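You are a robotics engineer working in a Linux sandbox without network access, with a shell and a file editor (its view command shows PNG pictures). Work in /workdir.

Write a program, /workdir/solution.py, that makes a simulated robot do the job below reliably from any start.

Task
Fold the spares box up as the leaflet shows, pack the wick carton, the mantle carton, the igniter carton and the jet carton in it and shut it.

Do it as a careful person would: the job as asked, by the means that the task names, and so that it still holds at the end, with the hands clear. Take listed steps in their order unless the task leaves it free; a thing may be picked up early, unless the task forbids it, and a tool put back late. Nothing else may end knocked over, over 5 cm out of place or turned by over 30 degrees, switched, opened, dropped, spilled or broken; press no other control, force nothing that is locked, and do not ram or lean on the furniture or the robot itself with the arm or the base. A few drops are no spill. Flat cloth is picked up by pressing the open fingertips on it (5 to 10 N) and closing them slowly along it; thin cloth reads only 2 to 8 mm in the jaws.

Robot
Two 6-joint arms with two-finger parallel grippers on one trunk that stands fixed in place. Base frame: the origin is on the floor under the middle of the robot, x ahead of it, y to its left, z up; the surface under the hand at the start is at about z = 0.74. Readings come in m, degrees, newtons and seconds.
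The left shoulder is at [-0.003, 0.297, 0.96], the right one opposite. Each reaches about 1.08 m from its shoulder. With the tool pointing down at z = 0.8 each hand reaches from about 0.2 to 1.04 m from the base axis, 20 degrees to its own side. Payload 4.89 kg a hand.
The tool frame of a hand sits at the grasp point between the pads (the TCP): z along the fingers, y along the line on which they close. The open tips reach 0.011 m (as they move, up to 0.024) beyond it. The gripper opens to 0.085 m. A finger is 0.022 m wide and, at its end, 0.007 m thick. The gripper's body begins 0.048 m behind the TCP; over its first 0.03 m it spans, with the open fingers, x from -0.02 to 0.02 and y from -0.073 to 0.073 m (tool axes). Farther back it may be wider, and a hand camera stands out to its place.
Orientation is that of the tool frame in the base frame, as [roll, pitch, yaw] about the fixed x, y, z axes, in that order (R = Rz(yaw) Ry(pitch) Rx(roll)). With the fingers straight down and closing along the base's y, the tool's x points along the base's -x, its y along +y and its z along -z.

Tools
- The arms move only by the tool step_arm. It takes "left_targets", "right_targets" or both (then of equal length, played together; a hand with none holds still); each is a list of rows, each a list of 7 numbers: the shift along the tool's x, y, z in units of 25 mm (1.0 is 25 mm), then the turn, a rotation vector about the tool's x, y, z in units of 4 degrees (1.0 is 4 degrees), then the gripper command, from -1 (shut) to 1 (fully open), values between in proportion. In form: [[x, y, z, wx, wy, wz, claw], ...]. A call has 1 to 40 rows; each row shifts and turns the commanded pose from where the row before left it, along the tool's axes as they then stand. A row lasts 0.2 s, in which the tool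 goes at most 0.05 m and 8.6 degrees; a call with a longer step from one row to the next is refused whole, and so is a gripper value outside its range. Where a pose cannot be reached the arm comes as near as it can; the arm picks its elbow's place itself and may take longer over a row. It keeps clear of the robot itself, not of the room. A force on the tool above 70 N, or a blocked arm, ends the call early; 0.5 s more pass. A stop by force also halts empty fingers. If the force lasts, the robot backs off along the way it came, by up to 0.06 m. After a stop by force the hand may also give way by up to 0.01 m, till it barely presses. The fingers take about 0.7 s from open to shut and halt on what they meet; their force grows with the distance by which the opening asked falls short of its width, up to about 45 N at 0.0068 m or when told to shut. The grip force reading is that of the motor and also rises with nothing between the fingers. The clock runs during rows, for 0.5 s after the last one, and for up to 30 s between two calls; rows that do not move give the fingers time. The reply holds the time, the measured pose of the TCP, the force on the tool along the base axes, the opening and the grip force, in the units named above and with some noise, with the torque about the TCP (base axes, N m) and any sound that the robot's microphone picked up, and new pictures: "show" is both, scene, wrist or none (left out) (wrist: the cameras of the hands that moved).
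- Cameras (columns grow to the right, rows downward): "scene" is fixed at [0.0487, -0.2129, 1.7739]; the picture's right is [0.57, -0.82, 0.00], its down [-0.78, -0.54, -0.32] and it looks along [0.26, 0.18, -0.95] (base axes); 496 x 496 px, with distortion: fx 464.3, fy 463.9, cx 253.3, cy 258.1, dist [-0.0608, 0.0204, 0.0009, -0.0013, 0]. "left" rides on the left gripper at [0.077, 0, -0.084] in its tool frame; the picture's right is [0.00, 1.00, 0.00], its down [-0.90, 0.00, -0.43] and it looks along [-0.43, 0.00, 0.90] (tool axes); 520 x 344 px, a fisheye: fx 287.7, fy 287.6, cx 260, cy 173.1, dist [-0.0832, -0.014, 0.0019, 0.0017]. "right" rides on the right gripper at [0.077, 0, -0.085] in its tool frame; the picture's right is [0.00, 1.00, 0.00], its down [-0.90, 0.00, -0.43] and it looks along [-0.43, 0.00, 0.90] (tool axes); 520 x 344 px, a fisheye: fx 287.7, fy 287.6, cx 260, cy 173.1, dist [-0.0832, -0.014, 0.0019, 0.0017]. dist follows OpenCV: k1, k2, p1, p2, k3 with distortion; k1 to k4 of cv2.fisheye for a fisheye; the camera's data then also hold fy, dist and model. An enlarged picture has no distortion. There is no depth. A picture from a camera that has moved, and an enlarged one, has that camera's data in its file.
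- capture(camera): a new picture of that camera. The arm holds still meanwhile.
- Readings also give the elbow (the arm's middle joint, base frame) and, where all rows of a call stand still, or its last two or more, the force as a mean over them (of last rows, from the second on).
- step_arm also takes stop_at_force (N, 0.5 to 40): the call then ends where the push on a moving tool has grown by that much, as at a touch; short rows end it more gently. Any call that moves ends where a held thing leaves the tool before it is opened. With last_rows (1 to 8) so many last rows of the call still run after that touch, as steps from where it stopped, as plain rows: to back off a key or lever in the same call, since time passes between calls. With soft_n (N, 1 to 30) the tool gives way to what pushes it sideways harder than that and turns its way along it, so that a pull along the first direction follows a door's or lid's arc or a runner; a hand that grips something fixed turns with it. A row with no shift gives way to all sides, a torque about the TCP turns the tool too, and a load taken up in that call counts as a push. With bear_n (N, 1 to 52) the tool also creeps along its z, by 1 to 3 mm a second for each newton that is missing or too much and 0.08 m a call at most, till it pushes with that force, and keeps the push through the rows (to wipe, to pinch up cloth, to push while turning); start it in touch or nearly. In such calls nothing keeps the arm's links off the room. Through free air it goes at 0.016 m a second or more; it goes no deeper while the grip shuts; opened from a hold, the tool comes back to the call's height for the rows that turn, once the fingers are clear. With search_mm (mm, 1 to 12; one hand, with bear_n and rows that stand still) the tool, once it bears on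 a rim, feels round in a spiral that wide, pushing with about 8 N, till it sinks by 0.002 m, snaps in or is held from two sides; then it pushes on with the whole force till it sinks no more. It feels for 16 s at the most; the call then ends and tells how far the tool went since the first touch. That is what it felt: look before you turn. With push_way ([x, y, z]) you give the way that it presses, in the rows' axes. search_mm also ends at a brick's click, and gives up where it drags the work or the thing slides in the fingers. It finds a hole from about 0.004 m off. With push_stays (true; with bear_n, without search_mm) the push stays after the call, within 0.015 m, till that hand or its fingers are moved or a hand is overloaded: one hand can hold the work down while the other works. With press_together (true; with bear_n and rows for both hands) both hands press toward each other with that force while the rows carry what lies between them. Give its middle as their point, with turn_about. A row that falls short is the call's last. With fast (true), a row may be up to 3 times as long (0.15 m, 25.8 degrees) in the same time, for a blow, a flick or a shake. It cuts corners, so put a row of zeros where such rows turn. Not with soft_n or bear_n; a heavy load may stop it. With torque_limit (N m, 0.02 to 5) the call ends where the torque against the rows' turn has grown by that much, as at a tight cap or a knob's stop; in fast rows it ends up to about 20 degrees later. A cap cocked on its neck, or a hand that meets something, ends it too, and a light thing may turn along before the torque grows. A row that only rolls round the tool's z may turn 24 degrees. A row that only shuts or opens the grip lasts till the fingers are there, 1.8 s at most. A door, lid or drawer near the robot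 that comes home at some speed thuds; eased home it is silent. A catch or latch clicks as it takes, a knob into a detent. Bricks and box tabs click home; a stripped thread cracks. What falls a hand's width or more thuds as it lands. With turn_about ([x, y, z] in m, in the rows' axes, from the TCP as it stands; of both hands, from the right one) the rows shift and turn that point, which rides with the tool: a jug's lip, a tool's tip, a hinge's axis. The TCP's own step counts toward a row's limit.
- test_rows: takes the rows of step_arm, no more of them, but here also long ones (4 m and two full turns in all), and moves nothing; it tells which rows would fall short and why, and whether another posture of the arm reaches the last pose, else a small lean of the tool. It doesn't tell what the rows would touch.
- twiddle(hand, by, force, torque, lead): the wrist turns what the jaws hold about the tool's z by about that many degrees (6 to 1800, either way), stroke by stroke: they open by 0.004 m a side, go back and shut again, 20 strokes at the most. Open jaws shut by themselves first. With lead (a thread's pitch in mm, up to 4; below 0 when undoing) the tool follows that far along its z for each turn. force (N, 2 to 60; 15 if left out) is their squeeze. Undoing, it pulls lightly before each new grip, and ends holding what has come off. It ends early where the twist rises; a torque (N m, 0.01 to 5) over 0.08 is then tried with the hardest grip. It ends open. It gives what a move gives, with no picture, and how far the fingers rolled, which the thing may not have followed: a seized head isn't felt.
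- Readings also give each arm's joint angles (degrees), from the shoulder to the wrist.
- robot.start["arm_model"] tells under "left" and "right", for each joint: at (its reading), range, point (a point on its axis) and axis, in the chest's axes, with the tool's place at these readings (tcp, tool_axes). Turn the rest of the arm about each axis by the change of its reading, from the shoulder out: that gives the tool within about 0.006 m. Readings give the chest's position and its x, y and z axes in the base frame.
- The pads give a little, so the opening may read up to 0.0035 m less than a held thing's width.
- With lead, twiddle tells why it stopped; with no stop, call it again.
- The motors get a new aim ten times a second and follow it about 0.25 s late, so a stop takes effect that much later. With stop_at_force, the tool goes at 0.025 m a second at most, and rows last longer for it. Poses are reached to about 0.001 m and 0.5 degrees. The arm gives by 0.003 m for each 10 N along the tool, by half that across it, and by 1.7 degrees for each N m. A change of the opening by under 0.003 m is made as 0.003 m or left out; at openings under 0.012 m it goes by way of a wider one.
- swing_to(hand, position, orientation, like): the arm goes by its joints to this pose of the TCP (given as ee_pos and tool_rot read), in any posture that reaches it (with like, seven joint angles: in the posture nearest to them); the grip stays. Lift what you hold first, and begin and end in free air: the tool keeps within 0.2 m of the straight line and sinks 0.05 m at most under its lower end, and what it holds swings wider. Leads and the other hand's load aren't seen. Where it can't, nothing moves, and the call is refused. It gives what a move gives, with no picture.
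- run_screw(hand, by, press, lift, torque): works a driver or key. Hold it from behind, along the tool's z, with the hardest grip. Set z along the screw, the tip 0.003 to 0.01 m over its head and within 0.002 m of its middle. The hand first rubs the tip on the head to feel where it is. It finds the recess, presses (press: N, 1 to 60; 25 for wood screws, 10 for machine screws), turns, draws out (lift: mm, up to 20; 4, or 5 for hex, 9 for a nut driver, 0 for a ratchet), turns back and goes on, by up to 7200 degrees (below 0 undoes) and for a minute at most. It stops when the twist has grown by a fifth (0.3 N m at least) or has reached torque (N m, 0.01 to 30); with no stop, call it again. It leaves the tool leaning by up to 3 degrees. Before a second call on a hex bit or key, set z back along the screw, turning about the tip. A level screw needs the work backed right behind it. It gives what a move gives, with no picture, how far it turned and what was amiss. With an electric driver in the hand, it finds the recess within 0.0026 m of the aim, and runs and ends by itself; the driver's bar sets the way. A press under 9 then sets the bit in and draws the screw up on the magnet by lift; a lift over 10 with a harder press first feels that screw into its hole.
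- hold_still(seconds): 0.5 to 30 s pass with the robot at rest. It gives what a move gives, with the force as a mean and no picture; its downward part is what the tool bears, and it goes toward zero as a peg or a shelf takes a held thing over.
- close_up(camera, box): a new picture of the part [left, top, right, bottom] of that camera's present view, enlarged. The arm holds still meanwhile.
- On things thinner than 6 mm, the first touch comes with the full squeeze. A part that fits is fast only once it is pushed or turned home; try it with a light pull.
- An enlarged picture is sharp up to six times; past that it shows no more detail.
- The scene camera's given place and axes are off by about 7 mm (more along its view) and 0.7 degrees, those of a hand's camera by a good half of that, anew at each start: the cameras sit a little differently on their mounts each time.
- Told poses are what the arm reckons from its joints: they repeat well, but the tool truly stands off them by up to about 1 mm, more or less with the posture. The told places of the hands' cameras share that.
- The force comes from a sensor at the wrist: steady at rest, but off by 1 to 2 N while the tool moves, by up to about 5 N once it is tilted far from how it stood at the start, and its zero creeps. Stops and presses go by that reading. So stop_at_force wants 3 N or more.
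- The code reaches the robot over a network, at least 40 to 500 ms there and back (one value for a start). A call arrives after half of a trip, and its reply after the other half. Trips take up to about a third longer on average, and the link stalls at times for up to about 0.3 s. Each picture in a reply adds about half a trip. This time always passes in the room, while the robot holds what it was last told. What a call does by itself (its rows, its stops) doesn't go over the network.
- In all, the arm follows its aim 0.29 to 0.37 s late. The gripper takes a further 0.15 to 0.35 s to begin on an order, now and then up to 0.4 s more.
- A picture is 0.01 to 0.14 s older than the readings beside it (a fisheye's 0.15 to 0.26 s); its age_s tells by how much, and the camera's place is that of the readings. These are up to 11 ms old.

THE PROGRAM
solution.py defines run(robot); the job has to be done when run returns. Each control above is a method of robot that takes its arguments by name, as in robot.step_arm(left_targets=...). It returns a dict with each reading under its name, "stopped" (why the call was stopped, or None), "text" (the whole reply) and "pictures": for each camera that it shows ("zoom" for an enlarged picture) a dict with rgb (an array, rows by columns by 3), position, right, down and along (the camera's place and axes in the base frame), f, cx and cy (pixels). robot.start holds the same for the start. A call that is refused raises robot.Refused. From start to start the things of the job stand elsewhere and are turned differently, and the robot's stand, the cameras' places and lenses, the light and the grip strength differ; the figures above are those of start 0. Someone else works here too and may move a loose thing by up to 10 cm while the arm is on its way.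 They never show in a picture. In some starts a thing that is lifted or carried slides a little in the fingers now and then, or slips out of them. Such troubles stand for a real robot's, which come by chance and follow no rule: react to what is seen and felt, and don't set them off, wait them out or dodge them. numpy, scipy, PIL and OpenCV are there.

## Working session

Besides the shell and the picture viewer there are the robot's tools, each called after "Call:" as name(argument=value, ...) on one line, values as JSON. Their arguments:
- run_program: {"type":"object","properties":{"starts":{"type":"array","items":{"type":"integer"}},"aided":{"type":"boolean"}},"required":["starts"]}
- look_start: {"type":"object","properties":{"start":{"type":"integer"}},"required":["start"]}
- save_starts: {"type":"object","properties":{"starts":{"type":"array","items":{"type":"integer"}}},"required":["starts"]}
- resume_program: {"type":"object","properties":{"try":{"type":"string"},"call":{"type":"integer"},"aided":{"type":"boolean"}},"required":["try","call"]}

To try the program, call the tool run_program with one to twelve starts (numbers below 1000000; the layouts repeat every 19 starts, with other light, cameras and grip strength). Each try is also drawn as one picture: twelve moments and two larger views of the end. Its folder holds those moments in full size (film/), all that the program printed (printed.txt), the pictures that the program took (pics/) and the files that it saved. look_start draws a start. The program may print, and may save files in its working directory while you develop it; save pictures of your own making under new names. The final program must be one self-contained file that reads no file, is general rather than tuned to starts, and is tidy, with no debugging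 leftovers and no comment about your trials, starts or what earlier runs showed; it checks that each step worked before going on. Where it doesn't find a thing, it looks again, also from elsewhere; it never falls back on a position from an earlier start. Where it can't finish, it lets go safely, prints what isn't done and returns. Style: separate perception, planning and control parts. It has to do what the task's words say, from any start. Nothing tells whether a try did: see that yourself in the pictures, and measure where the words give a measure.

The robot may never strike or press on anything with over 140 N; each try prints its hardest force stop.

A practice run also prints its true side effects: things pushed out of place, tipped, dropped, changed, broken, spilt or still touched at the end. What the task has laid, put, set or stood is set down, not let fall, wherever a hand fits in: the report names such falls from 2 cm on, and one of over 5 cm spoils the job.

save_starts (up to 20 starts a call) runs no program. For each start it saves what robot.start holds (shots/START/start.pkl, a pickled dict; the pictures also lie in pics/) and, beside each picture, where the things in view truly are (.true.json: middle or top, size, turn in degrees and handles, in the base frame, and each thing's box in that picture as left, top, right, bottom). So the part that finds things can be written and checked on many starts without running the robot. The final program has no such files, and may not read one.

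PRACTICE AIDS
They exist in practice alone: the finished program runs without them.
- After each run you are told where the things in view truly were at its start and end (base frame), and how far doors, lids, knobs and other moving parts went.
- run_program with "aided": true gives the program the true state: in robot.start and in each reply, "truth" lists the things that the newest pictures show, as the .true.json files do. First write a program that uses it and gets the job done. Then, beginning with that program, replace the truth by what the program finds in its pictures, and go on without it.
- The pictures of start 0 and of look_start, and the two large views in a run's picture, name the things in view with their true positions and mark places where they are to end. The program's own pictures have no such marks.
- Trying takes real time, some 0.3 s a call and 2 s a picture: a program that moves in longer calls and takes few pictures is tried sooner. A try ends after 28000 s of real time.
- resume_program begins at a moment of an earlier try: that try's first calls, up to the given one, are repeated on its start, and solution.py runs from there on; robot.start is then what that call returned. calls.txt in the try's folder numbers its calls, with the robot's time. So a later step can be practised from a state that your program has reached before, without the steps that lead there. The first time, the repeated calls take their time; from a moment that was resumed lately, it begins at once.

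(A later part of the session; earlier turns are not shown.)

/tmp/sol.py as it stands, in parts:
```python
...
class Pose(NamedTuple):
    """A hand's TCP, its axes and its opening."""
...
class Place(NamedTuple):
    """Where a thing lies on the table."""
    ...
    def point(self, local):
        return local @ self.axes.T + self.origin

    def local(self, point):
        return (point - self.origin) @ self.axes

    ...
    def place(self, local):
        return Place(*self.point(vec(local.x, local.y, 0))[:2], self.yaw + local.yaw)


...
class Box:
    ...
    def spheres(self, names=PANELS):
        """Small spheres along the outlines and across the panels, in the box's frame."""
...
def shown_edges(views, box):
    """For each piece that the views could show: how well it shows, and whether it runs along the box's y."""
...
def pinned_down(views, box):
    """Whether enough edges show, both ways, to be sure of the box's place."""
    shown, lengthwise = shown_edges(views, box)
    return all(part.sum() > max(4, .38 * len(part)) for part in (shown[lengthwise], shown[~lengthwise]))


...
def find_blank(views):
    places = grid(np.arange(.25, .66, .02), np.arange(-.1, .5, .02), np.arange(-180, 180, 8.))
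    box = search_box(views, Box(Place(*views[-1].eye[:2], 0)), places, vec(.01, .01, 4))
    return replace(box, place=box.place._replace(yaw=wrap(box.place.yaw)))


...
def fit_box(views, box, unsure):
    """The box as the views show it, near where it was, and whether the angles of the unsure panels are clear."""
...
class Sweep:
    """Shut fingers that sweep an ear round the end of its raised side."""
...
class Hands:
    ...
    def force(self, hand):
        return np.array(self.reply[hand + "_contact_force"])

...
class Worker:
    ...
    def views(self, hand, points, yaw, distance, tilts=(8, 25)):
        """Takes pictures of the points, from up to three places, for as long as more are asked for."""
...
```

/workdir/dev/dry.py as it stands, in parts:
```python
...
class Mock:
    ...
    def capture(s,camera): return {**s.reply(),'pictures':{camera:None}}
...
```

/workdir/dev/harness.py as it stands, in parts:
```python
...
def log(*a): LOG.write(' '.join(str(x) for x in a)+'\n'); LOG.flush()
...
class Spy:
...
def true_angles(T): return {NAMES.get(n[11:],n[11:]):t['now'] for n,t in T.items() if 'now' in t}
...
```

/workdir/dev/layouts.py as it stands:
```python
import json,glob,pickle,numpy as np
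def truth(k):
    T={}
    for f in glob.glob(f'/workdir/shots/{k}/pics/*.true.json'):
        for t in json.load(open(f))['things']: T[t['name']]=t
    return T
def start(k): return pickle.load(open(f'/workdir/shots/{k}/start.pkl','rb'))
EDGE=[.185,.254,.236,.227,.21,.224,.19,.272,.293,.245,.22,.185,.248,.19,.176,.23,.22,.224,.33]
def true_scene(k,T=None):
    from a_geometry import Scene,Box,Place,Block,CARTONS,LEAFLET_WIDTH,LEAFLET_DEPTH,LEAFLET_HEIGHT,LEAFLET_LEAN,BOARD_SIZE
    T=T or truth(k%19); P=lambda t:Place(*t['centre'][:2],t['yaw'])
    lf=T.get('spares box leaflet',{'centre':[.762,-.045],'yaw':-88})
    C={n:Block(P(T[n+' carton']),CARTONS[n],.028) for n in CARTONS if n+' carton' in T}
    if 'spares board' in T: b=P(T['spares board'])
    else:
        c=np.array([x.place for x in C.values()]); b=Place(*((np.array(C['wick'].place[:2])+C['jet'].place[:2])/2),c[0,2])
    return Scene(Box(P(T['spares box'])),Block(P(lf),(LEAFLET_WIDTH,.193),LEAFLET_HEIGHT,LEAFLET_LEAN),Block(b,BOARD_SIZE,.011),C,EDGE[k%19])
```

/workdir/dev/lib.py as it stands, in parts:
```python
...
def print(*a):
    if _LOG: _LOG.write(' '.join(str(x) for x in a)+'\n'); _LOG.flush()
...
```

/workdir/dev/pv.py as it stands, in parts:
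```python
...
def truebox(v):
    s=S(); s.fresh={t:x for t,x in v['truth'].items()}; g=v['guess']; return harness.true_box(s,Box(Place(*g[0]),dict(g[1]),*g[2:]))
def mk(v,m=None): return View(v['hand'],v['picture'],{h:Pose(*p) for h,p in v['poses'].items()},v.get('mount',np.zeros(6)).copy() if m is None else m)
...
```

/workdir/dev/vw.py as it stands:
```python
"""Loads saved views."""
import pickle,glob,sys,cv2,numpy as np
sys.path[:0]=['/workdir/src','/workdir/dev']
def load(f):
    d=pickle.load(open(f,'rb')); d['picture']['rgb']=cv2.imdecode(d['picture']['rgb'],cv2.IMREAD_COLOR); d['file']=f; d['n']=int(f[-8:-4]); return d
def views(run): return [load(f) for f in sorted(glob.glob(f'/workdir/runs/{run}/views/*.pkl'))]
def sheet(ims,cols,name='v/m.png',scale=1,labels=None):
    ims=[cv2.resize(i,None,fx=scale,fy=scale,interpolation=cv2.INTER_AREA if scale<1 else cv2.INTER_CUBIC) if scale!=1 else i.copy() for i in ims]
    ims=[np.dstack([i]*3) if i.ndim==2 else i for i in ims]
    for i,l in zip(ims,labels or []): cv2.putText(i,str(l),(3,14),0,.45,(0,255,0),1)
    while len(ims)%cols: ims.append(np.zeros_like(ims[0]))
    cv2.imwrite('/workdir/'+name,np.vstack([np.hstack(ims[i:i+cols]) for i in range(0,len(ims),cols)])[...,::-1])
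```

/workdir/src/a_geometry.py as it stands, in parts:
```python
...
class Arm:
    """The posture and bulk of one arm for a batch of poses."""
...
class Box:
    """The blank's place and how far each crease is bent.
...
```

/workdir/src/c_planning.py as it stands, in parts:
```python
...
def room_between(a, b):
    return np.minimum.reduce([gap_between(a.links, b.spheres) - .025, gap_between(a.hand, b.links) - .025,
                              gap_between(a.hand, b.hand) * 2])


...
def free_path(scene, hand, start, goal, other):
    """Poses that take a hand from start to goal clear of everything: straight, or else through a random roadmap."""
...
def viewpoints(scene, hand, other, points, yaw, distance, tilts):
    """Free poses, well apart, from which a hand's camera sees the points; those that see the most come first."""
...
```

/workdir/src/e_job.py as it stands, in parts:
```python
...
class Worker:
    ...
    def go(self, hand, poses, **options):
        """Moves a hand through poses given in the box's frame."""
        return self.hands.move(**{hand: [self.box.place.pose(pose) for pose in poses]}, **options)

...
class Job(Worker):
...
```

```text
truly, parts that move: spares box right side turns from 90 (shut) to 0 (open) degrees: 0 at the start, 0 to 159.5 on the way, 89.6 at the end; spares box right back ear turns from 90 (shut) to 0 (open) degrees: 0 at the start, -75.3 to 142.6 on the way, 83 at the end; spares box right front ear turns from 90 (shut) to 0 (open) degrees: 0 at the start, -75.3 to 143.1 on the way, 89.5 at the end; spares box right lid wing turns from 90 (shut) to 0 (open) degrees: 0 at the start, 0 to 93.9 on the way, 50.8 at the end; spares box lid turns from 90 (shut) to 0 (open) degrees: 0 at the start, -1.6 to 0.9 on the way,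 -1.6 at the end; spares box lid flap turns from 90 (shut) to 0 (open) degrees: 0 at the start, 0 to 172 on the way, 100.6 at the end; spares box back wall turns from 90 (shut) to 0 (open) degrees: -0 at the start, -0.5 to 30.7 on the way, 28.9 at the end; spares box inner wall turns from 90 (shut) to 0 (open) degrees: 0 at the start, 0 to 109.8 on the way, 85.5 at the end
Trouble with 'find the things': the views of the blank do not agree
Trouble with 'fold the ears in': the right front ear stands at only 61 degrees
Trouble with 'pack the igniter carton': the right hand met something on its way
Trouble with 'shut the lid': the lid did not stay shut
Trouble with 'shut the lid': the lid did not stay shut
Trouble with 'shut the lid': the lid did not stay shut
Trouble with 'shut the lid': the lid did not stay shut
Trouble with 'shut the lid': the lid did not stay shut
FAILED shut the lid

start 7: the program ran to its end; ended at 1109 s after 362 calls; force stops 0; side effects: none; picture: runs/043_start7/film.png
truly, at the start (base frame, m): spares box middle [0.522, 0.207, 0.741], turned 17.0 degrees; wick carton middle [0.575, -0.333, 0.759], turned 180.0 degrees; spares box inside top [0.521, 0.209, 0.743], turned 17.0 degrees; mantle carton middle [0.575, -0.266, 0.759], turned 180.0 degrees; igniter carton middle [0.576, -0.194, 0.759], turned 180.0 degrees; jet carton middle [0.576, -0.126, 0.759], turned 180.0 degrees; spares box right side middle [0.629, 0.239, 0.741], turned to 0.0 degrees (shut 90.0, open 0.0); spares box right front ear middle [0.663, 0.126, 0.741], turned to 0.0 degrees (shut 90.0, open 0.0); spares board middle [0.575, -0.228, 0.745], turned 180.0 degrees; spares box leaflet middle [0.808, -0.001, 0.873], turned -103.0 degrees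; spares box right back ear middle [0.595, 0.351, 0.741], turned to 0.0 degrees (shut 90.0, open 0.0); spares box front wall middle [0.556, 0.095, 0.741], turned to -0.0 degrees (shut 90.0, open 0.0); spares box wall top middle [0.563, 0.072, 0.741], turned to 0.0 degrees (shut 90.0, open 0.0); spares box inner wall middle [0.569, 0.05, 0.741], turned to 0.0 degrees (shut 90.0, open 0.0); spares box back wall middle [0.488, 0.319, 0.741], turned to -0.0 degrees (shut 90.0, open 0.0); spares box left side middle [0.415, 0.174, 0.741], turned to 0.0 degrees (shut 90.0, open 0.0)
truly, at the end (base frame, m): spares box middle [0.538, 0.187, 0.741], turned 6.0 degrees; wick carton middle [0.539, 0.203, 0.751], turned -174.0 degrees; spares box inside top [0.537, 0.189, 0.743], turned 6.0 degrees; mantle carton middle [0.581, 0.149, 0.751], turned -174.0 degrees; igniter carton middle [0.529, 0.251, 0.751], turned -174.0 degrees; jet carton middle [0.504, 0.142, 0.751], turned -173.0 degrees; spares box lid flap middle [0.506, 0.47, 0.858], turned to 101.1 degrees (shut 90.0, open 0.0); spares box lid middle [0.514, 0.399, 0.803], turned to -1.4 degrees (shut 90.0, open 0.0); spares box right lid wing middle [0.611, 0.407, 0.815], turned to 51.1 degrees (shut 90.0, open 0.0); spares box left lid wing middle [0.419, 0.385, 0.816], turned to 52.6 degrees (shut 90.0, open 0.0); spares box back wall middle [0.525, 0.301, 0.751], turned to 28.8 degrees (shut 90.0, open 0.0); spares box right back ear middle [0.595, 0.29, 0.762], turned to 83.3 degrees (shut 90.0, open 0.0); spares box left back ear middle [0.459, 0.274, 0.762], turned to 84.9 degrees (shut 90.0, open 0.0); spares board middle [0.575, -0.228, 0.745], turned 180.0 degrees; spares box right side middle [0.629,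 0.197, 0.762], turned to 89.7 degrees (shut 90.0, open 0.0); spares box left side middle [0.447, 0.177, 0.762], turned to 90.1 degrees (shut 90.0, open 0.0)
truly, parts that move: spares box right side turns from 90 (shut) to 0 (open) degrees: 0 at the start, 0 to 159.1 on the way, 89.7 at the end; spares box right front ear turns from 90 (shut) to 0 (open) degrees: 0 at the start, -73.8 to 144.9 on the way, 89.5 at the end; spares box right back ear turns from 90 (shut) to 0 (open) degrees: 0 at the start, -73.8 to 143.8 on the way, 83.3 at the end; spares box front wall turns from 90 (shut) to 0 (open) degrees: -0 at the start, -0 to 90.7 on the way, 89.3 at the end; spares box wall top turns from 90 (shut) to 0 (open) degrees: 0 at the start, 0 to 97.4 on the way, 93.6 at the end; spares box inner wall turns from 90 (shut) to 0 (open) degrees: 0 at the start, 0 to 109.1 on the way, 85.4 at the end; spares box back wall turns from 90 (shut) to 0 (open) degrees: -0 at the start, -0.7 to 30 on the way, 28.8 at the end; spares box left side turns from 90 (shut) to 0 (open) degrees: 0 at the start, 0 to 159.8 on the way, 90.1 at the end
Trouble with 'fold the ears in': the left front ear stands at only 54 degrees
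Trouble with 'shut the lid': the lid did not stay shut
Trouble with 'shut the lid': the lid did not stay shut
Trouble with 'shut the lid': the lid did not stay shut
Trouble with 'shut the lid': the lid did not stay shut
Trouble with 'shut the lid': the lid did not stay shut
FAILED shut the lid

start 8: the program ran to its end; ended at 1015 s after 352 calls; force stops 0; side effects: none; picture: runs/043_start8/film.png
truly, at the start (base frame, m): spares box middle [0.495, 0.148, 0.741], turned -19.0 degrees; wick carton middle [0.511, -0.115, 0.759], turned -24.0 degrees; spares box inside top [0.496, 0.149, 0.743], turned -19.0 degrees; mantle carton middle [0.483, -0.176, 0.759], turned -24.0 degrees; igniter carton middle [0.454, -0.241, 0.759], turned -24.0 degrees; jet carton middle [0.426, -0.304, 0.759], turned -24.0 degrees; spares box right side middle [0.601, 0.111, 0.741], turned to 0.0 degrees (shut 90.0, open 0.0); spares box right front ear middle [0.562, -0.001, 0.741], turned to 0.0 degrees (shut 90.0, open 0.0); spares box leaflet middle [0.771, 0.012, 0.873], turned -90.0 degrees; spares board middle [0.468, -0.21, 0.745], turned -24.0 degrees; spares box front wall middle [0.457, 0.037, 0.741], turned to -0.0 degrees (shut 90.0, open 0.0); spares box wall top middle [0.449, 0.015, 0.741], turned to 0.0 degrees (shut 90.0, open 0.0); spares box right back ear middle [0.639, 0.221, 0.741], turned to 0.0 degrees (shut 90.0, open 0.0); spares box back wall middle [0.533, 0.258, 0.741], turned to -0.0 degrees (shut 90.0, open 0.0); spares box inner wall middle [0.442, -0.007, 0.741], turned to 0.0 degrees (shut 90.0, open 0.0); spares box left side middle [0.389, 0.184, 0.741], turned to 0.0 degrees (shut 90.0, open 0.0)
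truly, at the end (base frame, m): spares box middle [0.466, 0.161, 0.741], turned 2.0 degrees; wick carton middle [0.47, 0.175, 0.751], turned 1.0 degrees; spares box inside top [0.466, 0.163, 0.743], turned 2.0 degrees; mantle carton middle [0.505, 0.121, 0.751], turned 2.0 degrees; igniter carton middle [0.463, 0.225, 0.751], turned 1.0 degrees; jet carton middle [0.429, 0.118, 0.751], turned 1.0 degrees; spares box lid flap middle [0.456, 0.443, 0.862], turned to 100.6 degrees (shut 90.0, open 0.0); spares box right lid wing middle [0.555, 0.373, 0.818], turned to 51.6 degrees (shut 90.0, open 0.0); spares box lid middle [0.458, 0.373, 0.806], turned to -1.6 degrees (shut 90.0, open 0.0); spares box left lid wing middle [0.362, 0.366, 0.818], turned to 49.9 degrees (shut 90.0, open 0.0); spares board middle [0.468, -0.21, 0.745], turned -24.0 degrees; spares box right back ear middle [0.531, 0.259, 0.762], turned to 83.3 degrees (shut 90.0, open 0.0); spares box back wall middle [0.462, 0.275, 0.752], turned to 30.4 degrees (shut 90.0, open 0.0); spares box left back ear middle [0.394, 0.255, 0.762], turned to 83.3 degrees (shut 90.0, open 0.0); spares box right side middle [0.558, 0.164, 0.762], turned to 89.6 degrees (shut 90.0, open 0.0)
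truly, parts that move: spares box right side turns from 90 (shut) to 0 (open) degrees: 0 at the start, 0 to 158.6 on the way, 89.6 at the end; spares box right front ear turns from 90 (shut) to 0 (open) degrees: 0 at the start, -72.2 to 144.7 on the way, 89.5 at the end; spares box front wall turns from 90 (shut) to 0 (open) degrees: -0 at the start, -0 to 90.6 on the way, 89.3 at the end; spares box wall top turns from 90 (shut) to 0 (open) degrees: 0 at the start, 0 to 97.5 on the way, 93.4 at the end; spares box right back ear turns from 90 (shut) to 0 (open) degrees: 0 at the start, -72.2 to 142.8 on the way, 83.3 at the end; spares box back wall turns from 90 (shut) to 0 (open) degrees: -0 at the start, -0 to 30.4 on the way, 30.4 at the end; spares box inner wall turns from 90 (shut) to 0 (open) degrees: 0 at the start, 0 to 109 on the way, 85.5 at the end; spares box left side turns from 90 (shut) to 0 (open) degrees: 0 at the start, 0 to 159 on the way, 89.6 at the end
Trouble with 'shut the lid': the lid did not stay shut
Trouble with 'shut the lid': the lid did not stay shut
Trouble with 'shut the lid': the lid did not stay shut
Trouble with 'shut the lid': the lid did not stay shut
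Trouble with 'shut the lid': the lid did not stay shut
FAILED shut the lid

start 9: the program ran to its end; ended at 1090 s after 368 calls; force stops 0; side effects: none; picture: runs/043_start9/film.png
truly, at the start (base frame, m): spares box middle [0.436, 0.252, 0.741], turned -31.0 degrees; wick carton middle [0.404, -0.269, 0.759], turned -175.0 degrees; spares box inside top [0.437, 0.253, 0.743], turned -31.0 degrees; mantle carton middle [0.398, -0.202, 0.759], turned -175.0 degrees; igniter carton middle [0.391, -0.131, 0.759], turned -175.0 degrees; jet carton middle [0.385, -0.063, 0.759], turned -175.0 degrees; spares box leaflet middle [0.744, 0.129, 0.873], turned -88.0 degrees; spares box right side middle [0.532, 0.194, 0.741], turned to 0.0 degrees (shut 90.0, open 0.0); spares board middle [0.394, -0.164, 0.745], turned -175.0 degrees; spares box right front ear middle [0.47, 0.093, 0.741], turned to 0.0 degrees (shut 90.0, open 0.0); spares box right back ear middle [0.592, 0.293, 0.741], turned to 0.0 degrees (shut 90.0, open 0.0); spares box front wall middle [0.375, 0.152, 0.741], turned to -0.0 degrees (shut 90.0, open 0.0); spares box wall top middle [0.363, 0.132, 0.741], turned to 0.0 degrees (shut 90.0, open 0.0); spares box inner wall middle [0.351, 0.112, 0.741], turned to 0.0 degrees (shut 90.0, open 0.0); spares box back wall middle [0.497, 0.352, 0.741], turned to -0.0 degrees (shut 90.0, open 0.0); spares box left side middle [0.341, 0.31, 0.741], turned to 0.0 degrees (shut 90.0, open 0.0)
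truly, at the end (base frame, m): spares box middle [0.443, 0.181, 0.741], turned 1.0 degrees; wick carton middle [0.445, 0.195, 0.751], turned -179.0 degrees; spares box inside top [0.443, 0.182, 0.743], turned 1.0 degrees; mantle carton middle [0.484, 0.14, 0.751], turned 180.0 degrees; igniter carton middle [0.441, 0.245, 0.751], turned -180.0 degrees; jet carton middle [0.403, 0.139, 0.751], turned -180.0 degrees; spares box lid flap middle [0.44, 0.468, 0.853], turned to 101.4 degrees (shut 90.0, open 0.0); spares box right lid wing middle [0.537, 0.394, 0.812], turned to 52.1 degrees (shut 90.0, open 0.0); spares box lid middle [0.441, 0.396, 0.8], turned to -1.8 degrees (shut 90.0, open 0.0); spares box left lid wing middle [0.344, 0.392, 0.812], turned to 50.1 degrees (shut 90.0, open 0.0); spares box right back ear middle [0.511, 0.277, 0.762], turned to 82.8 degrees (shut 90.0, open 0.0); spares box back wall middle [0.442, 0.295, 0.751], turned to 27.6 degrees (shut 90.0, open 0.0); spares box left back ear middle [0.373, 0.276, 0.762], turned to 82.8 degrees (shut 90.0, open 0.0); spares board middle [0.394, -0.164, 0.745], turned -175.0 degrees; spares box right side middle [0.534, 0.182, 0.762], turned to 89.6 degrees (shut 90.0, open 0.0)
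truly, parts that move: spares box right side turns from 90 (shut) to 0 (open) degrees: 0 at the start, 0 to 158.7 on the way, 89.6 at the end; spares box right front ear turns from 90 (shut) to 0 (open) degrees: 0 at the start, -72.5 to 144.9 on the way, 89.5 at the end; spares box right back ear turns from 90 (shut) to 0 (open) degrees: 0 at the start, -72.5 to 143.1 on the way, 82.8 at the end; spares box front wall turns from 90 (shut) to 0 (open) degrees: -0 at the start, -0 to 90.7 on the way, 89.3 at the end; spares box wall top turns from 90 (shut) to 0 (open) degrees: 0 at the start, 0 to 97.6 on the way, 93.5 at the end; spares box inner wall turns from 90 (shut) to 0 (open) degrees: 0 at the start, 0 to 108.7 on the way, 85.5 at the end; spares box back wall turns from 90 (shut) to 0 (open) degrees: -0 at the start, -0.2 to 30.4 on the way, 27.6 at the end; spares box left side turns from 90 (shut) to 0 (open) degrees: 0 at the start, 0 to 159.2 on the way, 89.7 at the end
Trouble with 'shut the lid': the lid did not stay shut
Trouble with 'shut the lid': the lid did not stay shut
Trouble with 'shut the lid': the lid did not stay shut
Trouble with 'shut the lid': the lid did not stay shut
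Trouble with 'shut the lid': the lid did not stay shut
FAILED shut the lid

start 10: the program ran to its end; ended at 1187 s after 366 calls; force stops 0; side effects: none; picture: runs/043_start10/film.png
truly, at the start (base frame, m): spares box middle [0.391, 0.265, 0.741], turned -5.0 degrees; wick carton middle [0.473, -0.074, 0.759], turned 1.0 degrees; spares box inside top [0.391, 0.267, 0.743], turned -5.0 degrees; mantle carton middle [0.474, -0.141, 0.759], turned 1.0 degrees; igniter carton middle [0.474, -0.213, 0.759], turned 1.0 degrees; jet carton middle [0.475, -0.281, 0.759], turned 1.0 degrees; spares box right front ear middle [0.491, 0.136, 0.741], turned to 0.0 degrees (shut 90.0, open 0.0); spares box right side middle [0.502, 0.254, 0.741], turned to 0.0 degrees (shut 90.0, open 0.0); spares board middle [0.474, -0.179, 0.745], turned 1.0 degrees; spares box front wall middle [0.38, 0.148, 0.741], turned to -0.0 degrees (shut 90.0, open 0.0); spares box wall top middle [0.378, 0.125, 0.741], turned to 0.0 degrees (shut 90.0, open 0.0); spares box inner wall middle [0.375, 0.102, 0.741], turned to 0.0 degrees (shut 90.0, open 0.0); spares box right back ear middle [0.513, 0.37, 0.741], turned to 0.0 degrees (shut 90.0, open 0.0); spares box leaflet middle [0.698, -0.058, 0.873], turned -87.0 degrees; spares box back wall middle [0.402, 0.381, 0.741], turned to -0.0 degrees (shut 90.0, open 0.0); spares box left front ear middle [0.268, 0.157, 0.741], turned to 0.0 degrees (shut 90.0, open 0.0)
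truly, at the end (base frame, m): spares box middle [0.403, 0.127, 0.741], turned -7.0 degrees; wick carton middle [0.412, 0.14, 0.751], turned -7.0 degrees; spares box inside top [0.404, 0.129, 0.743], turned -7.0 degrees; mantle carton middle [0.437, 0.08, 0.751], turned -7.0 degrees; igniter carton middle [0.413, 0.19, 0.751], turned -7.0 degrees; jet carton middle [0.361, 0.09, 0.751], turned -7.0 degrees; spares box lid flap middle [0.439, 0.407, 0.862], turned to 100.7 degrees (shut 90.0, open 0.0); spares box right lid wing middle [0.526, 0.322, 0.818], turned to 51.3 degrees (shut 90.0, open 0.0); spares box lid middle [0.43, 0.337, 0.806], turned to -1.6 degrees (shut 90.0, open 0.0); spares box left lid wing middle [0.334, 0.346, 0.818], turned to 52.2 degrees (shut 90.0, open 0.0); spares board middle [0.474, -0.179, 0.745], turned 1.0 degrees; spares box right back ear middle [0.484, 0.213, 0.762], turned to 83.8 degrees (shut 90.0, open 0.0); spares box back wall middle [0.418, 0.24, 0.752], turned to 30.2 degrees (shut 90.0, open 0.0); spares box left back ear middle [0.348, 0.231, 0.762], turned to 83.6 degrees (shut 90.0, open 0.0)
truly, parts that move: spares box right front ear turns from 90 (shut) to 0 (open) degrees: 0 at the start, -72.7 to 146.2 on the way, 89.5 at the end; spares box right side turns from 90 (shut) to 0 (open) degrees: 0 at the start, 0 to 158.7 on the way, 89.9 at the end; spares box front wall turns from 90 (shut) to 0 (open) degrees: -0 at the start, -0 to 90.7 on the way, 89.3 at the end; spares box wall top turns from 90 (shut) to 0 (open) degrees: 0 at the start, 0 to 97.9 on the way, 93.4 at the end; spares box inner wall turns from 90 (shut) to 0 (open) degrees: 0 at the start, 0 to 109.9 on the way, 85.6 at the end; spares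 box right back ear turns from 90 (shut) to 0 (open) degrees: 0 at the start, -72.6 to 144 on the way, 83.8 at the end; spares box back wall turns from 90 (shut) to 0 (open) degrees: -0 at the start, -0.5 to 30.4 on the way, 30.2 at the end; spares box left front ear turns from 90 (shut) to 0 (open) degrees: 0 at the start, -78.2 to 143.1 on the way, 89.5 at the end
Trouble with 'shut the lid': the lid did not stay shut
Trouble with 'shut the lid': the lid did not stay shut
Trouble with 'shut the lid': the lid did not stay shut
Trouble with 'shut the lid': the lid did not stay shut
Trouble with 'shut the lid': the lid did not stay shut
FAILED shut the lid
```

```bash
cd /workdir
c() { cut -c1-170; }; for k in 0 4; do echo "--- $k"; grep -B7 -m1 '!!!' runs/043_start$k/log.txt | c; done; for k in 5 7; do echo "--- $k"; grep -B9 -m1 '!!!' runs/043_start$k/log.txt | c; done; echo "--- 3"; grep -B3 -m1 '!!!' runs/043_start3/log.txt | cut -c1-300
```

```text
--- 0
#105 view.travel:46 |lF=(-1.2,-2.8,41.8) R[25] p=(18.1,1.9,255.4) F=(-0.3,-0.5,-0.3) g=85.3/0 
     fit 1 clear pinned
     SEEN (0.4183,0.1316,-11.6) RS=88 LS=87 RF=-41 LF=-41 RB=84 LB=83 moved (0.8,-0.5,-0.1) ERR (0.2,0.9,-0.2) 
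#107 fold_ears.travel:46 |lF=(-1.2,-2.9,41.7) R[9] p=(-128.7,-85.7,103.6) F=(-0.2,-0.4,0.6) g=0.0/35 
#108 fold_ears.approach:100 |lF=(-1.1,-2.6,41.9) R[5] p=(-129.3,-86.4,37.0) F=(-0.3,0.0,0.5) g=0.0/35 
#109 fold_ears:280 R[22] p=(-59.9,-98.7,37.3) F=(-1.0,-0.9,0.2) g=0.0/35 stopped in row 20 (left hand): the force on the tool passed its limit 
#110 fold_ears.after_stop:91 L[6] p=(1.3,64.2,26.8) F=(5.4,13.4,41.1) g=0.0/35 
!!! Trouble with 'fold the ears in': stopped in row 20 (left hand): the force on the tool passed its limit at 70 N (the readings are from after the stop); the commanded p
--- 4
     fit 1 clear pinned
     SEEN (0.4104,0.1543,-8.8) RS=87 LS=87 RF=-41 LF=83 RB=83 LB=84 moved (-0.1,-0.4,-0.0) ERR (-0.8,0.7,0.0) 
   WAY 0 room 33
#106 fold_ears.travel:46 |lF=(-3.5,-1.9,40.6) R[9] p=(129.5,-86.5,102.9) F=(-0.3,-0.3,0.0) g=0.0/26 
#107 fold_ears.approach:100 |lF=(-3.2,-2.1,41.0) R[5] p=(128.5,-86.6,37.4) F=(-0.1,-0.3,0.4) g=0.0/26 
#108 fold_ears:280 |lF=(-1.6,-2.9,7.2) R[22] p=(63.3,-97.3,37.2) F=(-0.1,-0.2,-0.3) g=0.0/26 stopped in row 21 (left hand): the force on the tool passed its limit 
#109 fold_ears.after_stop:91 L[6] p=(-0.5,63.8,27.0) F=(-3.7,8.5,43.8) g=0.0/23 
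!!! Trouble with 'fold the ears in': stopped in row 21 (left hand): the force on the tool passed its limit at 70 N (the readings are from after the stop); the commanded p
--- 5
     SEEN (0.4741,0.2043,12.4) RS=88 LS=86 RF=-42 LF=82 RB=82 LB=86 moved (0.8,0.1,-0.1) ERR (0.5,1.0,0.5) 
   WAY 0 room 33
#131 fold_ears.travel:46 |lF=(-3.5,-2.5,42.9) R[9] p=(129.8,-86.6,103.1) F=(1.1,-0.2,-0.3) g=0.0/24 
#132 fold_ears.approach:100 |lF=(-2.7,-2.8,43.2) R[5] p=(129.4,-85.6,37.9) F=(1.2,0.0,0.3) g=0.0/24 
#133 fold_ears:280 |lF=(-9.3,15.2,42.2) R[22] p=(67.5,-88.4,37.4) F=(19.5,-28.4,0.4) g=0.0/24 
#135 fold_ears:282 |lF=(-8.0,11.8,42.3) R[11] p=(69.5,-118.2,102.8) F=(1.0,0.0,-0.7) g=0.0/24 
#136 view.travel:46 |lF=(-7.5,10.1,42.1) R[9] p=(7.7,4.2,255.8) F=(0.5,-0.1,-0.8) g=85.2/0 
     fit 1 clear pinned
     SEEN (0.4716,0.2177,16.6) RS=91 LS=87 RF=54 LF=82 RB=82 LB=86 moved (0.4,13.6,4.3) ERR (0.1,1.3,0.5) 
!!! Trouble with 'fold the ears in': the right front ear stands at only 54 degrees @ ['fold_ears:284', 'check_fold:251']
--- 7
     fit 1 clear pinned
     SEEN (0.5242,0.2079,16.6) RS=87 LS=87 RF=-40 LF=-41 RB=84 LB=86 moved (0.6,-0.6,-0.1) ERR (-0.2,0.9,0.0) 
#111 fold_ears.travel:46 |lF=(-3.4,1.5,38.9) R[9] p=(-129.2,-85.1,103.1) F=(0.8,0.1,0.5) g=0.0/25 
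#112 fold_ears.approach:100 |lF=(-3.3,1.6,39.0) R[5] p=(-128.7,-87.0,37.6) F=(-0.1,-0.2,0.2) g=0.0/25 
#113 fold_ears:280 |lF=(-5.6,24.1,38.9) R[22] p=(-63.2,-87.0,36.6) F=(2.8,-32.5,3.6) g=0.0/25 
#115 fold_ears:282 |lF=(-3.8,17.6,39.1) R[11] p=(-69.6,-119.0,102.5) F=(-0.2,0.2,0.2) g=0.0/25 
#116 view.travel:46 |lF=(-3.5,15.8,39.5) R[9] p=(23.7,-0.8,256.3) F=(0.5,-0.6,0.8) g=85.1/0 
     fit 1 clear pinned
     SEEN (0.5216,0.2203,12.6) RS=87 LS=90 RF=-40 LF=54 RB=84 LB=86 moved (1.0,12.7,-4.1) ERR (-0.3,0.9,0.1) 
!!! Trouble with 'fold the ears in': the left front ear stands at only 54 degrees @ ['fold_ears:284', 'check_fold:251']
--- 3
#103 view.travel:46 |lF=(0.0,14.3,37.9) R[9] p=(23.2,-0.7,256.0) F=(0.0,0.3,0.1) g=84.7/0 
     fit 1 UNCLEAR pinned
#105 view.travel:46 |lF=(0.8,13.5,37.9) R[6] p=(-39.8,75.7,253.2) F=(0.0,-0.3,-0.7) g=84.7/0  right hand out of reach, approached as far as the arm can: row 4 (row 4: the arm would meet the other arm; short by 0.008 m and 1.0 degrees)
!!! Trouble with 'fold the ears in': an arm fell short of its pose @ ['fold_ears:284', 'check_fold:249', 'look:111', 'views:97', 'view:87', 'travel:46', 'move:74']
```

```bash
cd /workdir; for f in runs/043_start*/log.txt; do echo -n "${f:5:11} "; grep -E "fold_ears:280" $f | sed -E 's/.*([LR])\[[0-9]+\] p=\(([^)]*)\) F=\(([^)]*)\).*/\1(\2)F(\3)/' | sed -E 's/\.[0-9]//g' | tr '\n' ' '; echo; done; grep -h -E "^#[0-9]+ .*fold_ear:17[0-9]" runs/04[12]*/log.txt | grep -E '\[22\]' | sed -E 's/.*([LR])\[[0-9]+\] p=\(([^)]*)\) F=\(([^)]*)\).*/\1(\2)F(\3)/' | sed -E 's/\.[0-9]//g' | tr '\n' ' '; for k in 0 4 5 7 8; do echo; echo -n "$k: "; python - <<E
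import sys; sys.path[:0]=['/workdir/dev']
from pv import *
for v in views('043_start$k'):
    if 'ears' in v['step']: a=truebox(v).angles; print(v['n'],'%.1f/%.1f'%(a['right side'],a['left side']),end=' ')
E
done
```

```text
043_start0/ L(-61,78,37)F(1,0,-0) L(62,77,36)F(-0,0,-0) R(-59,-98,37)F(-1,-0,0) !!! Trouble with 'fold the ears in': stopped in row 20 (left hand): the force on the tool passed its limit at 70 N (the readings are from after the stop); the commanded pose is now the measured one @ ['fold_ears:280', 'go:35', 'move:79'] R(-62,-78,37)F(0,-1,-0) R(62,-77,37)F(-0,-0,0) 
043_start10 L(-62,77,37)F(0,0,0) L(61,77,38)F(-0,1,-0) R(-62,-78,37)F(0,-0,0) R(62,-77,37)F(-0,-0,1) 
043_start2/ L(-60,79,38)F(0,-0,0) L(63,77,37)F(-0,0,1) R(-61,-78,38)F(0,-1,-0) R(62,-77,37)F(0,-0,-0) 
043_start3/ L(-61,77,37)F(0,0,0) L(62,77,37)F(-1,0,0) R(-64,-85,37)F(-0,-29,2) R(-62,-77,38)F(0,-0,0) R(66,-87,37)F(13,-27,1) R(62,-78,37)F(-1,0,-0) 
043_start4/ L(-61,77,37)F(-0,-0,-0) L(62,77,37)F(0,0,0) R(-61,-77,38)F(0,-0,0) R(63,-97,37)F(-0,-0,-0) !!! Trouble with 'fold the ears in': stopped in row 21 (left hand): the force on the tool passed its limit at 70 N (the readings are from after the stop); the commanded pose is now the measured one @ ['fold_ears:280', 'go:35', 'move:79'] R(62,-77,37)F(-1,-0,-1) 
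043_start5/ L(-62,77,37)F(0,0,0) L(62,77,37)F(-0,0,0) R(-62,-77,38)F(1,-0,-0) R(67,-88,37)F(19,-28,0) R(62,-77,38)F(-0,-0,-0) 
043_start6/ L(-61,79,37)F(0,0,0) L(61,78,37)F(-0,1,0) R(-61,-78,37)F(0,-0,0) R(65,-85,36)F(-2,-31,3) R(62,-77,37)F(-0,0,0) 
043_start7/ L(-62,77,36)F(0,1,0) L(62,77,37)F(-1,1,-0) R(-63,-87,36)F(2,-32,3) R(-61,-78,38)F(0,0,0) R(62,-76,37)F(-0,-0,-0) 
043_start8/ L(-61,78,37)F(0,0,0) L(62,78,37)F(0,0,1) R(-61,-78,37)F(0,-0,0) R(62,-77,37)F(-0,-0,0) 
043_start9/ L(-61,77,37)F(-0,0,0) L(61,77,38)F(-0,-0,-0) R(-62,-77,37)F(-0,-0,-0) R(62,-77,37)F(-0,-0,-0) 
L(-62,77,37)F(0,0,0) L(62,78,37)F(-0,0,0) R(-61,-76,37)F(0,-0,0) R(61,-76,38)F(-0,-0,0) L(-62,77,37)F(1,0,0) L(62,78,38)F(0,0,0) R(-61,-77,37)F(0,-0,-0) R(62,-77,38)F(-0,-0,-0) L(-61,78,37)F(1,-0,-0) L(61,79,38)F(0,1,0) R(-62,-77,37)F(0,-0,0) R(62,-77,37)F(0,-0,0) L(-60,79,38)F(0,0,0) L(61,78,37)F(-0,1,0) R(-61,-78,37)F(-0,-1,0) R(62,-78,38)F(-0,0,0) 
0: 65 94.3/94.4 73 94.2/89.1 81 94.2/89.1 88 94.2/88.7 95 89.2/88.7 106 89.2/88.7 115 89.2/90.0 125 89.2/90.0 132 89.2/88.6 139 89.3/88.6 
4: 74 92.9/93.6 81 92.9/88.3 88 88.5/88.3 98 88.5/88.3 105 88.5/88.7 114 88.5/88.7 116 88.5/88.7 127 88.5/88.7 134 87.7/88.7 
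5: 98 89.9/94.2 105 89.9/88.1 112 89.4/88.1 123 89.4/88.1 130 89.4/88.0 137 92.1/88.0 142 92.1/88.0 151 92.1/88.0 158 89.0/88.0 
7: 85 93.8/94.0 92 93.8/88.4 99 88.6/88.4 110 88.6/88.4 117 88.6/92.1 121 88.6/92.1 131 88.6/92.1 138 88.6/87.9 145 89.0/87.9 
8: 73 92.9/93.3 80 92.9/88.1 87 88.3/88.1 98 88.3/88.1 105 88.3/88.6 112 88.0/88.6 
```

```bash
cd /workdir; cat > solution.py <<'E'
import sys; sys.path.insert(0,'/workdir/dev')
import harness; from harness import *
def run(robot):
    spy=Spy(robot); job=Job(spy); spy.job=job; job.scene.box=Box(Place(.5242,.2079,16.6)); sw=Sweep('left front ear',180)
    job.go('right',[sw.at(a) for a in np.linspace(-65,50,11)],rest=0)
    for a in range(60,125,6):
        job.go('right',[sw.at(a)],rest=1); r=spy.capture(camera='scene'); A=true_angles(spy.fresh)
        log(a,{k:A.get(k) for k in('left side','left front ear','left back ear','front wall')})
        if np.linalg.norm(job.hands.force('right'))>12: break
    spy.capture(camera='right'); spy.capture(camera='left')
E
```

```text
(no output)
```

Call:
resume_program(try="043_start7", call=112, aided=true)

```text
start 7: the program ran to its end; ended at 346 s after 26 calls; force stops 0; side effects: spares box is still touched; spares box left front ear is still touched; picture: runs/044_start7/film.png
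truly, at the start (base frame, m): spares box middle [0.522, 0.207, 0.741], turned 17.0 degrees; wick carton middle [0.575, -0.333, 0.759], turned 180.0 degrees; spares box inside top [0.521, 0.209, 0.743], turned 17.0 degrees; mantle carton middle [0.575, -0.266, 0.759], turned 180.0 degrees; igniter carton middle [0.576, -0.194, 0.759], turned 180.0 degrees; jet carton middle [0.576, -0.126, 0.759], turned 180.0 degrees; spares box right side middle [0.629, 0.239, 0.741], turned to 0.0 degrees (shut 90.0, open 0.0); spares box right front ear middle [0.663, 0.126, 0.741], turned to 0.0 degrees (shut 90.0, open 0.0); spares board middle [0.575, -0.228, 0.745], turned 180.0 degrees; spares box leaflet middle [0.808, -0.001, 0.873], turned -103.0 degrees; spares box right back ear middle [0.595, 0.351, 0.741], turned to 0.0 degrees (shut 90.0, open 0.0); spares box front wall middle [0.556, 0.095, 0.741], turned to -0.0 degrees (shut 90.0, open 0.0); spares box wall top middle [0.563, 0.072, 0.741], turned to 0.0 degrees (shut 90.0, open 0.0); spares box inner wall middle [0.569, 0.05, 0.741], turned to 0.0 degrees (shut 90.0, open 0.0); spares box back wall middle [0.488, 0.319, 0.741], turned to -0.0 degrees (shut 90.0, open 0.0); spares box left side middle [0.415, 0.174, 0.741], turned to 0.0 degrees (shut 90.0, open 0.0)
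truly, at the end (base frame, m): spares box middle [0.525, 0.207, 0.741], turned 16.0 degrees; wick carton middle [0.575, -0.333, 0.759], turned 180.0 degrees; spares box inside top [0.525, 0.209, 0.743], turned 16.0 degrees; mantle carton middle [0.575, -0.266, 0.759], turned 180.0 degrees; igniter carton middle [0.576, -0.194, 0.759], turned 180.0 degrees; jet carton middle [0.576, -0.126, 0.759], turned 180.0 degrees; spares box left front ear middle [0.48, 0.111, 0.761], turned to 123.4 degrees (shut 90.0, open 0.0); spares box back wall middle [0.492, 0.319, 0.741], turned to 0.0 degrees (shut 90.0, open 0.0); spares box front wall middle [0.558, 0.095, 0.742], turned to 0.0 degrees (shut 90.0, open 0.0); spares box left back ear middle [0.433, 0.279, 0.761], turned to 85.3 degrees (shut 90.0, open 0.0); spares box right back ear middle [0.564, 0.319, 0.762], turned to 83.5 degrees (shut 90.0, open 0.0); spares box wall top middle [0.565, 0.072, 0.742], turned to -0.0 degrees (shut 90.0, open 0.0); spares box left side middle [0.438, 0.181, 0.762], turned to 91.0 degrees (shut 90.0, open 0.0); spares box inner wall middle [0.572, 0.05, 0.742], turned to -0.0 degrees (shut 90.0, open 0.0); spares box right side middle [0.613, 0.233, 0.762], turned to 88.6 degrees (shut 90.0, open 0.0); spares box right front ear middle [0.661, 0.13, 0.761], turned to -40.9 degrees (shut 90.0, open 0.0)
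truly, parts that move: spares box right side turns from 90 (shut) to 0 (open) degrees: 0 at the start, 0 to 159.1 on the way, 88.6 at the end; spares box right front ear turns from 90 (shut) to 0 (open) degrees: 0 at the start, -73.8 to 0 on the way, -40.9 at the end; spares box right back ear turns from 90 (shut) to 0 (open) degrees: 0 at the start, -73.8 to 143.8 on the way, 83.5 at the end; spares box front wall turns from 90 (shut) to 0 (open) degrees: -0 at the start, -0 to -0 on the way, 0 at the end; spares box wall top turns from 90 (shut) to 0 (open) degrees: 0 at the start, 0 to 0 on the way, -0 at the end; spares box inner wall turns from 90 (shut) to 0 (open) degrees: 0 at the start, 0 to 0 on the way, -0 at the end; spares box back wall turns from 90 (shut) to 0 (open) degrees: -0 at the start, -0 to -0 on the way, 0 at the end; spares box left side turns from 90 (shut) to 0 (open) degrees: 0 at the start, 0 to 159.8 on the way, 91 at the end
```

```bash
cd /workdir; sed -E 's/\|lF=\([^)]*\)//' runs/044_start7/log.txt | cut -c1-130 | paste - - | cut -c1-210
```

```text
#2  R[11] p=(-79.5,-125.8,37.9) F=(-0.8,-1.5,0.1) g=0.0/25 	#3  R[2] p=(-73.6,-123.1,37.7) F=(-0.9,-0.9,0.3) g=0.0/26 
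60 {'left side': 92.0, 'left front ear': 58.4, 'left back ear': 85.3, 'front wall': 0.0}	#5  R[2] p=(-71.1,-120.7,38.0) F=(-1.4,-0.9,-0.1) g=0.0/25 
66 {'left side': 92.0, 'left front ear': 64.8, 'left back ear': 85.3, 'front wall': 0.0}	#7  R[2] p=(-67.6,-118.4,37.9) F=(-0.4,-0.6,0.2) g=0.0/26 
72 {'left side': 92.1, 'left front ear': 71.4, 'left back ear': 85.3, 'front wall': 0.0}	#9  R[2] p=(-65.2,-114.9,37.8) F=(-0.2,-1.0,0.8) g=0.0/25 
78 {'left side': 92.1, 'left front ear': 78.3, 'left back ear': 85.3, 'front wall': 0.0}	#11  R[2] p=(-63.1,-111.5,37.9) F=(-0.8,-0.8,-0.4) g=0.0/25 
84 {'left side': 91.9, 'left front ear': 84.7, 'left back ear': 85.3, 'front wall': 0.0}	#13  R[2] p=(-61.3,-107.3,37.7) F=(-0.3,-1.1,0.1) g=0.0/25 
90 {'left side': 91.8, 'left front ear': 92.3, 'left back ear': 85.3, 'front wall': 0.0}	#15  R[2] p=(-60.1,-104.6,38.1) F=(0.2,-1.4,1.0) g=0.0/26 
96 {'left side': 91.8, 'left front ear': 99.1, 'left back ear': 85.3, 'front wall': 0.0}	#17  R[2] p=(-58.4,-101.7,37.8) F=(0.9,-0.4,0.8) g=0.0/25 
102 {'left side': 91.8, 'left front ear': 105.0, 'left back ear': 85.3, 'front wall': 0.0}	#19  R[2] p=(-57.7,-97.8,38.2) F=(-0.3,-0.4,0.2) g=0.0/25 
108 {'left side': 91.7, 'left front ear': 112.3, 'left back ear': 85.3, 'front wall': 0.0}	#21  R[2] p=(-57.4,-94.6,38.2) F=(0.0,-1.3,0.1) g=0.0/25 
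114 {'left side': 91.5, 'left front ear': 118.1, 'left back ear': 85.3, 'front wall': 0.0}	#23  R[2] p=(-57.0,-91.1,37.6) F=(0.6,-0.9,-0.1) g=0.0/25 
120 {'left side': 91.1, 'left front ear': 123.5, 'left back ear': 85.3, 'front wall': 0.0}	
```

```bash
cd /workdir
c() { sed -E 's/\|[lr]F=\([^)]*\)//' | cut -c1-150; }; echo "--- 0"; sed -n '/=== roll/,$p' runs/043_start0/log.txt | grep -A22 'lever_up:1[67]' | sed -n '5,40p' | c | head -22; echo "--- 3 shut"; sed -n '/=== shut/,$p' runs/043_start3/log.txt | grep -v '^#' | head -12 | c;  echo "--- 6";  grep -B3 -A4 '!!!.*\(agree\|met some\)' runs/043_start6/log.txt | c
```

```text
--- 0
#150 fold_front.roll_over:321  R[13] p=(0.6,-84.6,33.3) F=(1.0,1.1,3.0) g=33.2/1 
#151 fold_front.pinch_inner_wall:326 R[6] p=(1.0,-86.7,31.2) F=(-0.7,-1.1,3.0) g=24.8/2 stopped in row 6 (right hand): the held thing left the tool; t
#152 pinch_inner_wall.after_stop:91 L[5] p=(0.2,58.7,26.6) F=(-1.0,0.8,41.4) g=0.0/35 
#153 fold_front.pinch_inner_wall:326  R[6] p=(0.6,-86.6,31.4) F=(2.6,-1.9,0.3) g=24.8/2 
#154 fold_front.pinch_inner_wall:328  R[3] p=(0.1,-93.5,33.2) F=(-2.2,-13.4,1.6) g=9.3/26 
#155 fold_front.pinch_inner_wall:331  R[5] p=(0.0,-93.7,33.2) F=(-1.8,-2.5,-0.1) g=9.3/26 
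#156 pinch_inner_wall.grip:95  R[5] p=(-0.2,-93.0,33.8) F=(-0.5,0.0,0.3) g=30.4/0 
#157 pinch_inner_wall.lift_off:123  R[6] p=(-0.3,-92.9,94.1) F=(-0.3,-0.2,0.5) g=30.4/0 
#158 pinch_inner_wall.grip:95  R[5] p=(-0.6,-93.2,94.3) F=(-0.3,-0.6,0.4) g=0.0/33 
#159 fold_front:296  R[3] p=(-0.1,-92.0,77.5) F=(-0.3,-0.2,0.5) g=0.0/33 
#160 fold_front:297  R[3] p=(0.2,-91.2,67.1) F=(-1.1,1.1,3.0) g=0.0/34 stopped in row 1 (right hand): the force on the tool changed by as muc
#161 fold_front.after_stop:91 L[5] p=(0.5,59.0,26.7) F=(-1.1,4.7,40.5) g=0.0/35 
#162 fold_front:296  R[3] p=(-0.8,-93.3,76.4) F=(-0.4,-0.5,0.4) g=0.0/33 
#163 fold_front:297 R[3] p=(0.1,-92.2,67.2) F=(-0.8,-0.3,1.6) g=0.0/33 stopped in row 2 (right hand): the force on the tool changed by as muc
#164 fold_front.after_stop:91 L[6] p=(0.8,59.5,26.9) F=(1.4,6.0,39.9) g=0.0/34 
#165 fold_front:296  R[3] p=(-0.4,-92.8,76.5) F=(0.1,-0.2,0.1) g=0.0/33 
#166 fold_front:297 R[3] p=(0.4,-90.7,67.1) F=(-1.1,0.0,3.6) g=0.0/34 stopped in row 2 (right hand): the force on the tool changed by as muc
#167 fold_front.after_stop:91 L[6] p=(1.1,60.0,26.9) F=(1.2,6.2,39.5) g=0.0/35 
#168 rise.lift_off:123  R[5] p=(0.5,-91.7,99.1) F=(-0.5,-0.8,0.0) g=0.0/34 
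#169 view.travel:46  R[9] p=(26.9,44.4,254.1) F=(-0.5,-0.3,-0.2) g=85.3/0 
--- 3 shut
=== shut the lid (call 371, clock 1039, real 1349)
     fit 1 clear LOOSE
     fit 2 UNCLEAR LOOSE
     fit 3 clear LOOSE
!!! Trouble with 'shut the lid': the box is not to be seen @ ['shut:423', 'look:117']
     fit 1 clear LOOSE
     fit 2 clear LOOSE
     fit 3 clear LOOSE
!!! Trouble with 'shut the lid': the box is not to be seen @ ['look:117']
     fit 1 clear pinned
     SEEN (0.4364,0.1650,-1.4) RS=90 LS=90 RF=90 LF=90 RB=83 LB=84 FW=89 WT=93 IW=86 BW=32 LID=5 FL=109 LW=44 RW=55 moved (-1.3,1.0,0.6) ERR (-2.1,-1.
   WAY 0 room 26
--- 6
#23 view.travel:46 R[12] p=(34.5,11.1,202.8) F=(-0.5,0.4,0.6) g=85.3/0 
#25 view.travel:46 R[9] p=(-81.5,11.8,190.2) F=(1.2,0.9,-0.3) g=85.3/0 
#27 view.travel:46 R[12] p=(-17.1,-31.0,238.1) F=(0.3,0.9,0.7) g=85.3/0 
!!! Trouble with 'find the things': the views of the blank do not agree @ ['survey:158']
#29 survey.lift_off:123 L[5] p=(519.5,500.5,1089.9) F=(-0.2,0.3,-0.4) g=0.0/35 
#30 survey.lift_off:123 R[8] p=(348.8,145.5,1090.2) F=(0.6,0.2,-0.1) g=85.3/0 
#31 park.travel:46 L[4] p=(520.1,500.4,1059.4) F=(-0.3,0.4,0.2) g=0.0/35 
#32 view.travel:46 R[15] p=(469.0,-149.4,1123.7) F=(-0.2,0.0,0.6) g=85.3/0 
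--
   TRANSFER right span 0.032 open 0.052 spot (-0.0,63.0)
#323 pack.travel:46 R[13] p=(66.9,-299.5,106.3) F=(0.1,0.7,0.3) g=52.6/0 
#324 pack.approach:100 R[5] p=(66.8,-299.6,42.4) F=(0.8,0.0,3.0) g=52.6/0 stopped in row 4 (right hand): the force on the tool changed by as muc
!!! Trouble with 'pack the igniter carton': the right hand met something on its way @ ['pack:396', 'approach:101']
#325 rise.lift_off:123 R[6] p=(66.0,-300.1,99.0) F=(0.2,-0.1,-0.1) g=52.6/0 
#326 view.travel:46 R[19] p=(25.1,100.3,296.2) F=(-0.4,-0.1,0.0) g=85.3/0 
     fit 1 clear pinned
     SEEN (0.3860,0.1191,-7.8) RS=90 LS=90 RF=90 LF=90 RB=82 LB=82 FW=89 WT=93 IW=86 BW=29 LID=-4 FL=106 LW=47 RW=53 moved (0.4,-0.0,0.1) ERR (-1.0,0.
```

```bash
cd /workdir; python - <<'E'
import sys; sys.path[:0]=['/workdir/dev']
from pv import *
from c_planning import *
import layouts
v=load('/workdir/runs/043_start3/views/0104.pkl'); P={h:Pose(*p) for h,p in v['poses'].items()}; g=v['guess']; b=Box(Place(*g[0]),dict(g[1]),*g[2:]); sc=layouts.true_scene(3); sc.box=b
pts=b.place.point(np.r_[b.spheres()[::3],b.spheres(v['unsure'])][:,:3]); V=viewpoints(sc,'right',P['left'],pts,b.place.yaw,.33,(8,25))
path=free_path(sc,'right',P['right'],V[1],P['left']); L=Arm('left',P['left'])
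for p in path:
    R=Arm('right',p); d=np.linalg.norm(R.spheres[:,None,:3]-L.spheres[None,:,:3],axis=-1)-R.spheres[:,None,3]-L.spheres[None,:,3]; i,j=np.unravel_index(d.argmin(),d.shape)
    print(np.round(b.place.local(p.p),3),round(room_between(R,L),4),round(d.min(),4),i,j,len(R.root),len(R.forearm),len(R.wrist),len(R.hand))
V=[v for v in views('043_start6') if v['step'].startswith('find')][:11]
W=[mk(v,np.zeros(6)) for v in V]; b=find_blank(W[:3])
for v,w in zip(V,W):
    s=fit_box([w],b,())[0]; sh,l=shown_edges([w],s); print(v['n'],v['hand'],np.round(s.place,3),pinned_down([w],s),'%.2f/%d %.2f/%d'%(sh[l].mean(),l.sum(),sh[~l].mean(),(~l).sum()),v['truth'].get('spares box',{}).get('centre'))
E
```

```text
[0.006 0.02  0.255] 0.0941 0.0633 39 63 17 14 8 26
[-0.011  0.04   0.254] 0.0718 0.0622 39 64 17 14 8 26
[-0.028  0.061  0.253] 0.043 0.0668 39 64 17 14 8 26
[-0.045  0.081  0.252] 0.0156 0.0406 38 17 17 14 8 26
6 right [ 0.359  0.179 14.292] True 0.83/39 0.77/28 [0.357, 0.179, 0.741]
8 right [ 0.36   0.179 14.13 ] True 0.85/38 0.85/29 [0.357, 0.179, 0.741]
11 left [ 0.354  0.18  14.717] True 0.84/31 0.64/25 [0.357, 0.179, 0.741]
13 left [ 0.356  0.178 15.345] True 0.67/9 0.53/10 [0.357, 0.179, 0.741]
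15 left [ 0.356  0.171 15.256] False 0.59/16 0.37/24 [0.357, 0.179, 0.741]
17 left [ 0.358  0.17  15.735] False 0.59/19 0.33/27 [0.357, 0.179, 0.741]
19 left [ 0.354  0.172 14.295] True 0.65/27 0.65/14 [0.357, 0.179, 0.741]
22 right [ 0.355  0.177 14.038] True 0.80/27 0.80/18 [0.357, 0.179, 0.741]
24 right [ 0.358  0.178 14.24 ] True 0.85/23 0.91/23 [0.357, 0.179, 0.741]
26 right [ 0.36  0.18 14.27] True 0.78/37 0.83/30 [0.357, 0.179, 0.741]
28 right [ 0.358  0.184 14.171] True 0.76/36 0.76/16 [0.357, 0.179, 0.741]
```

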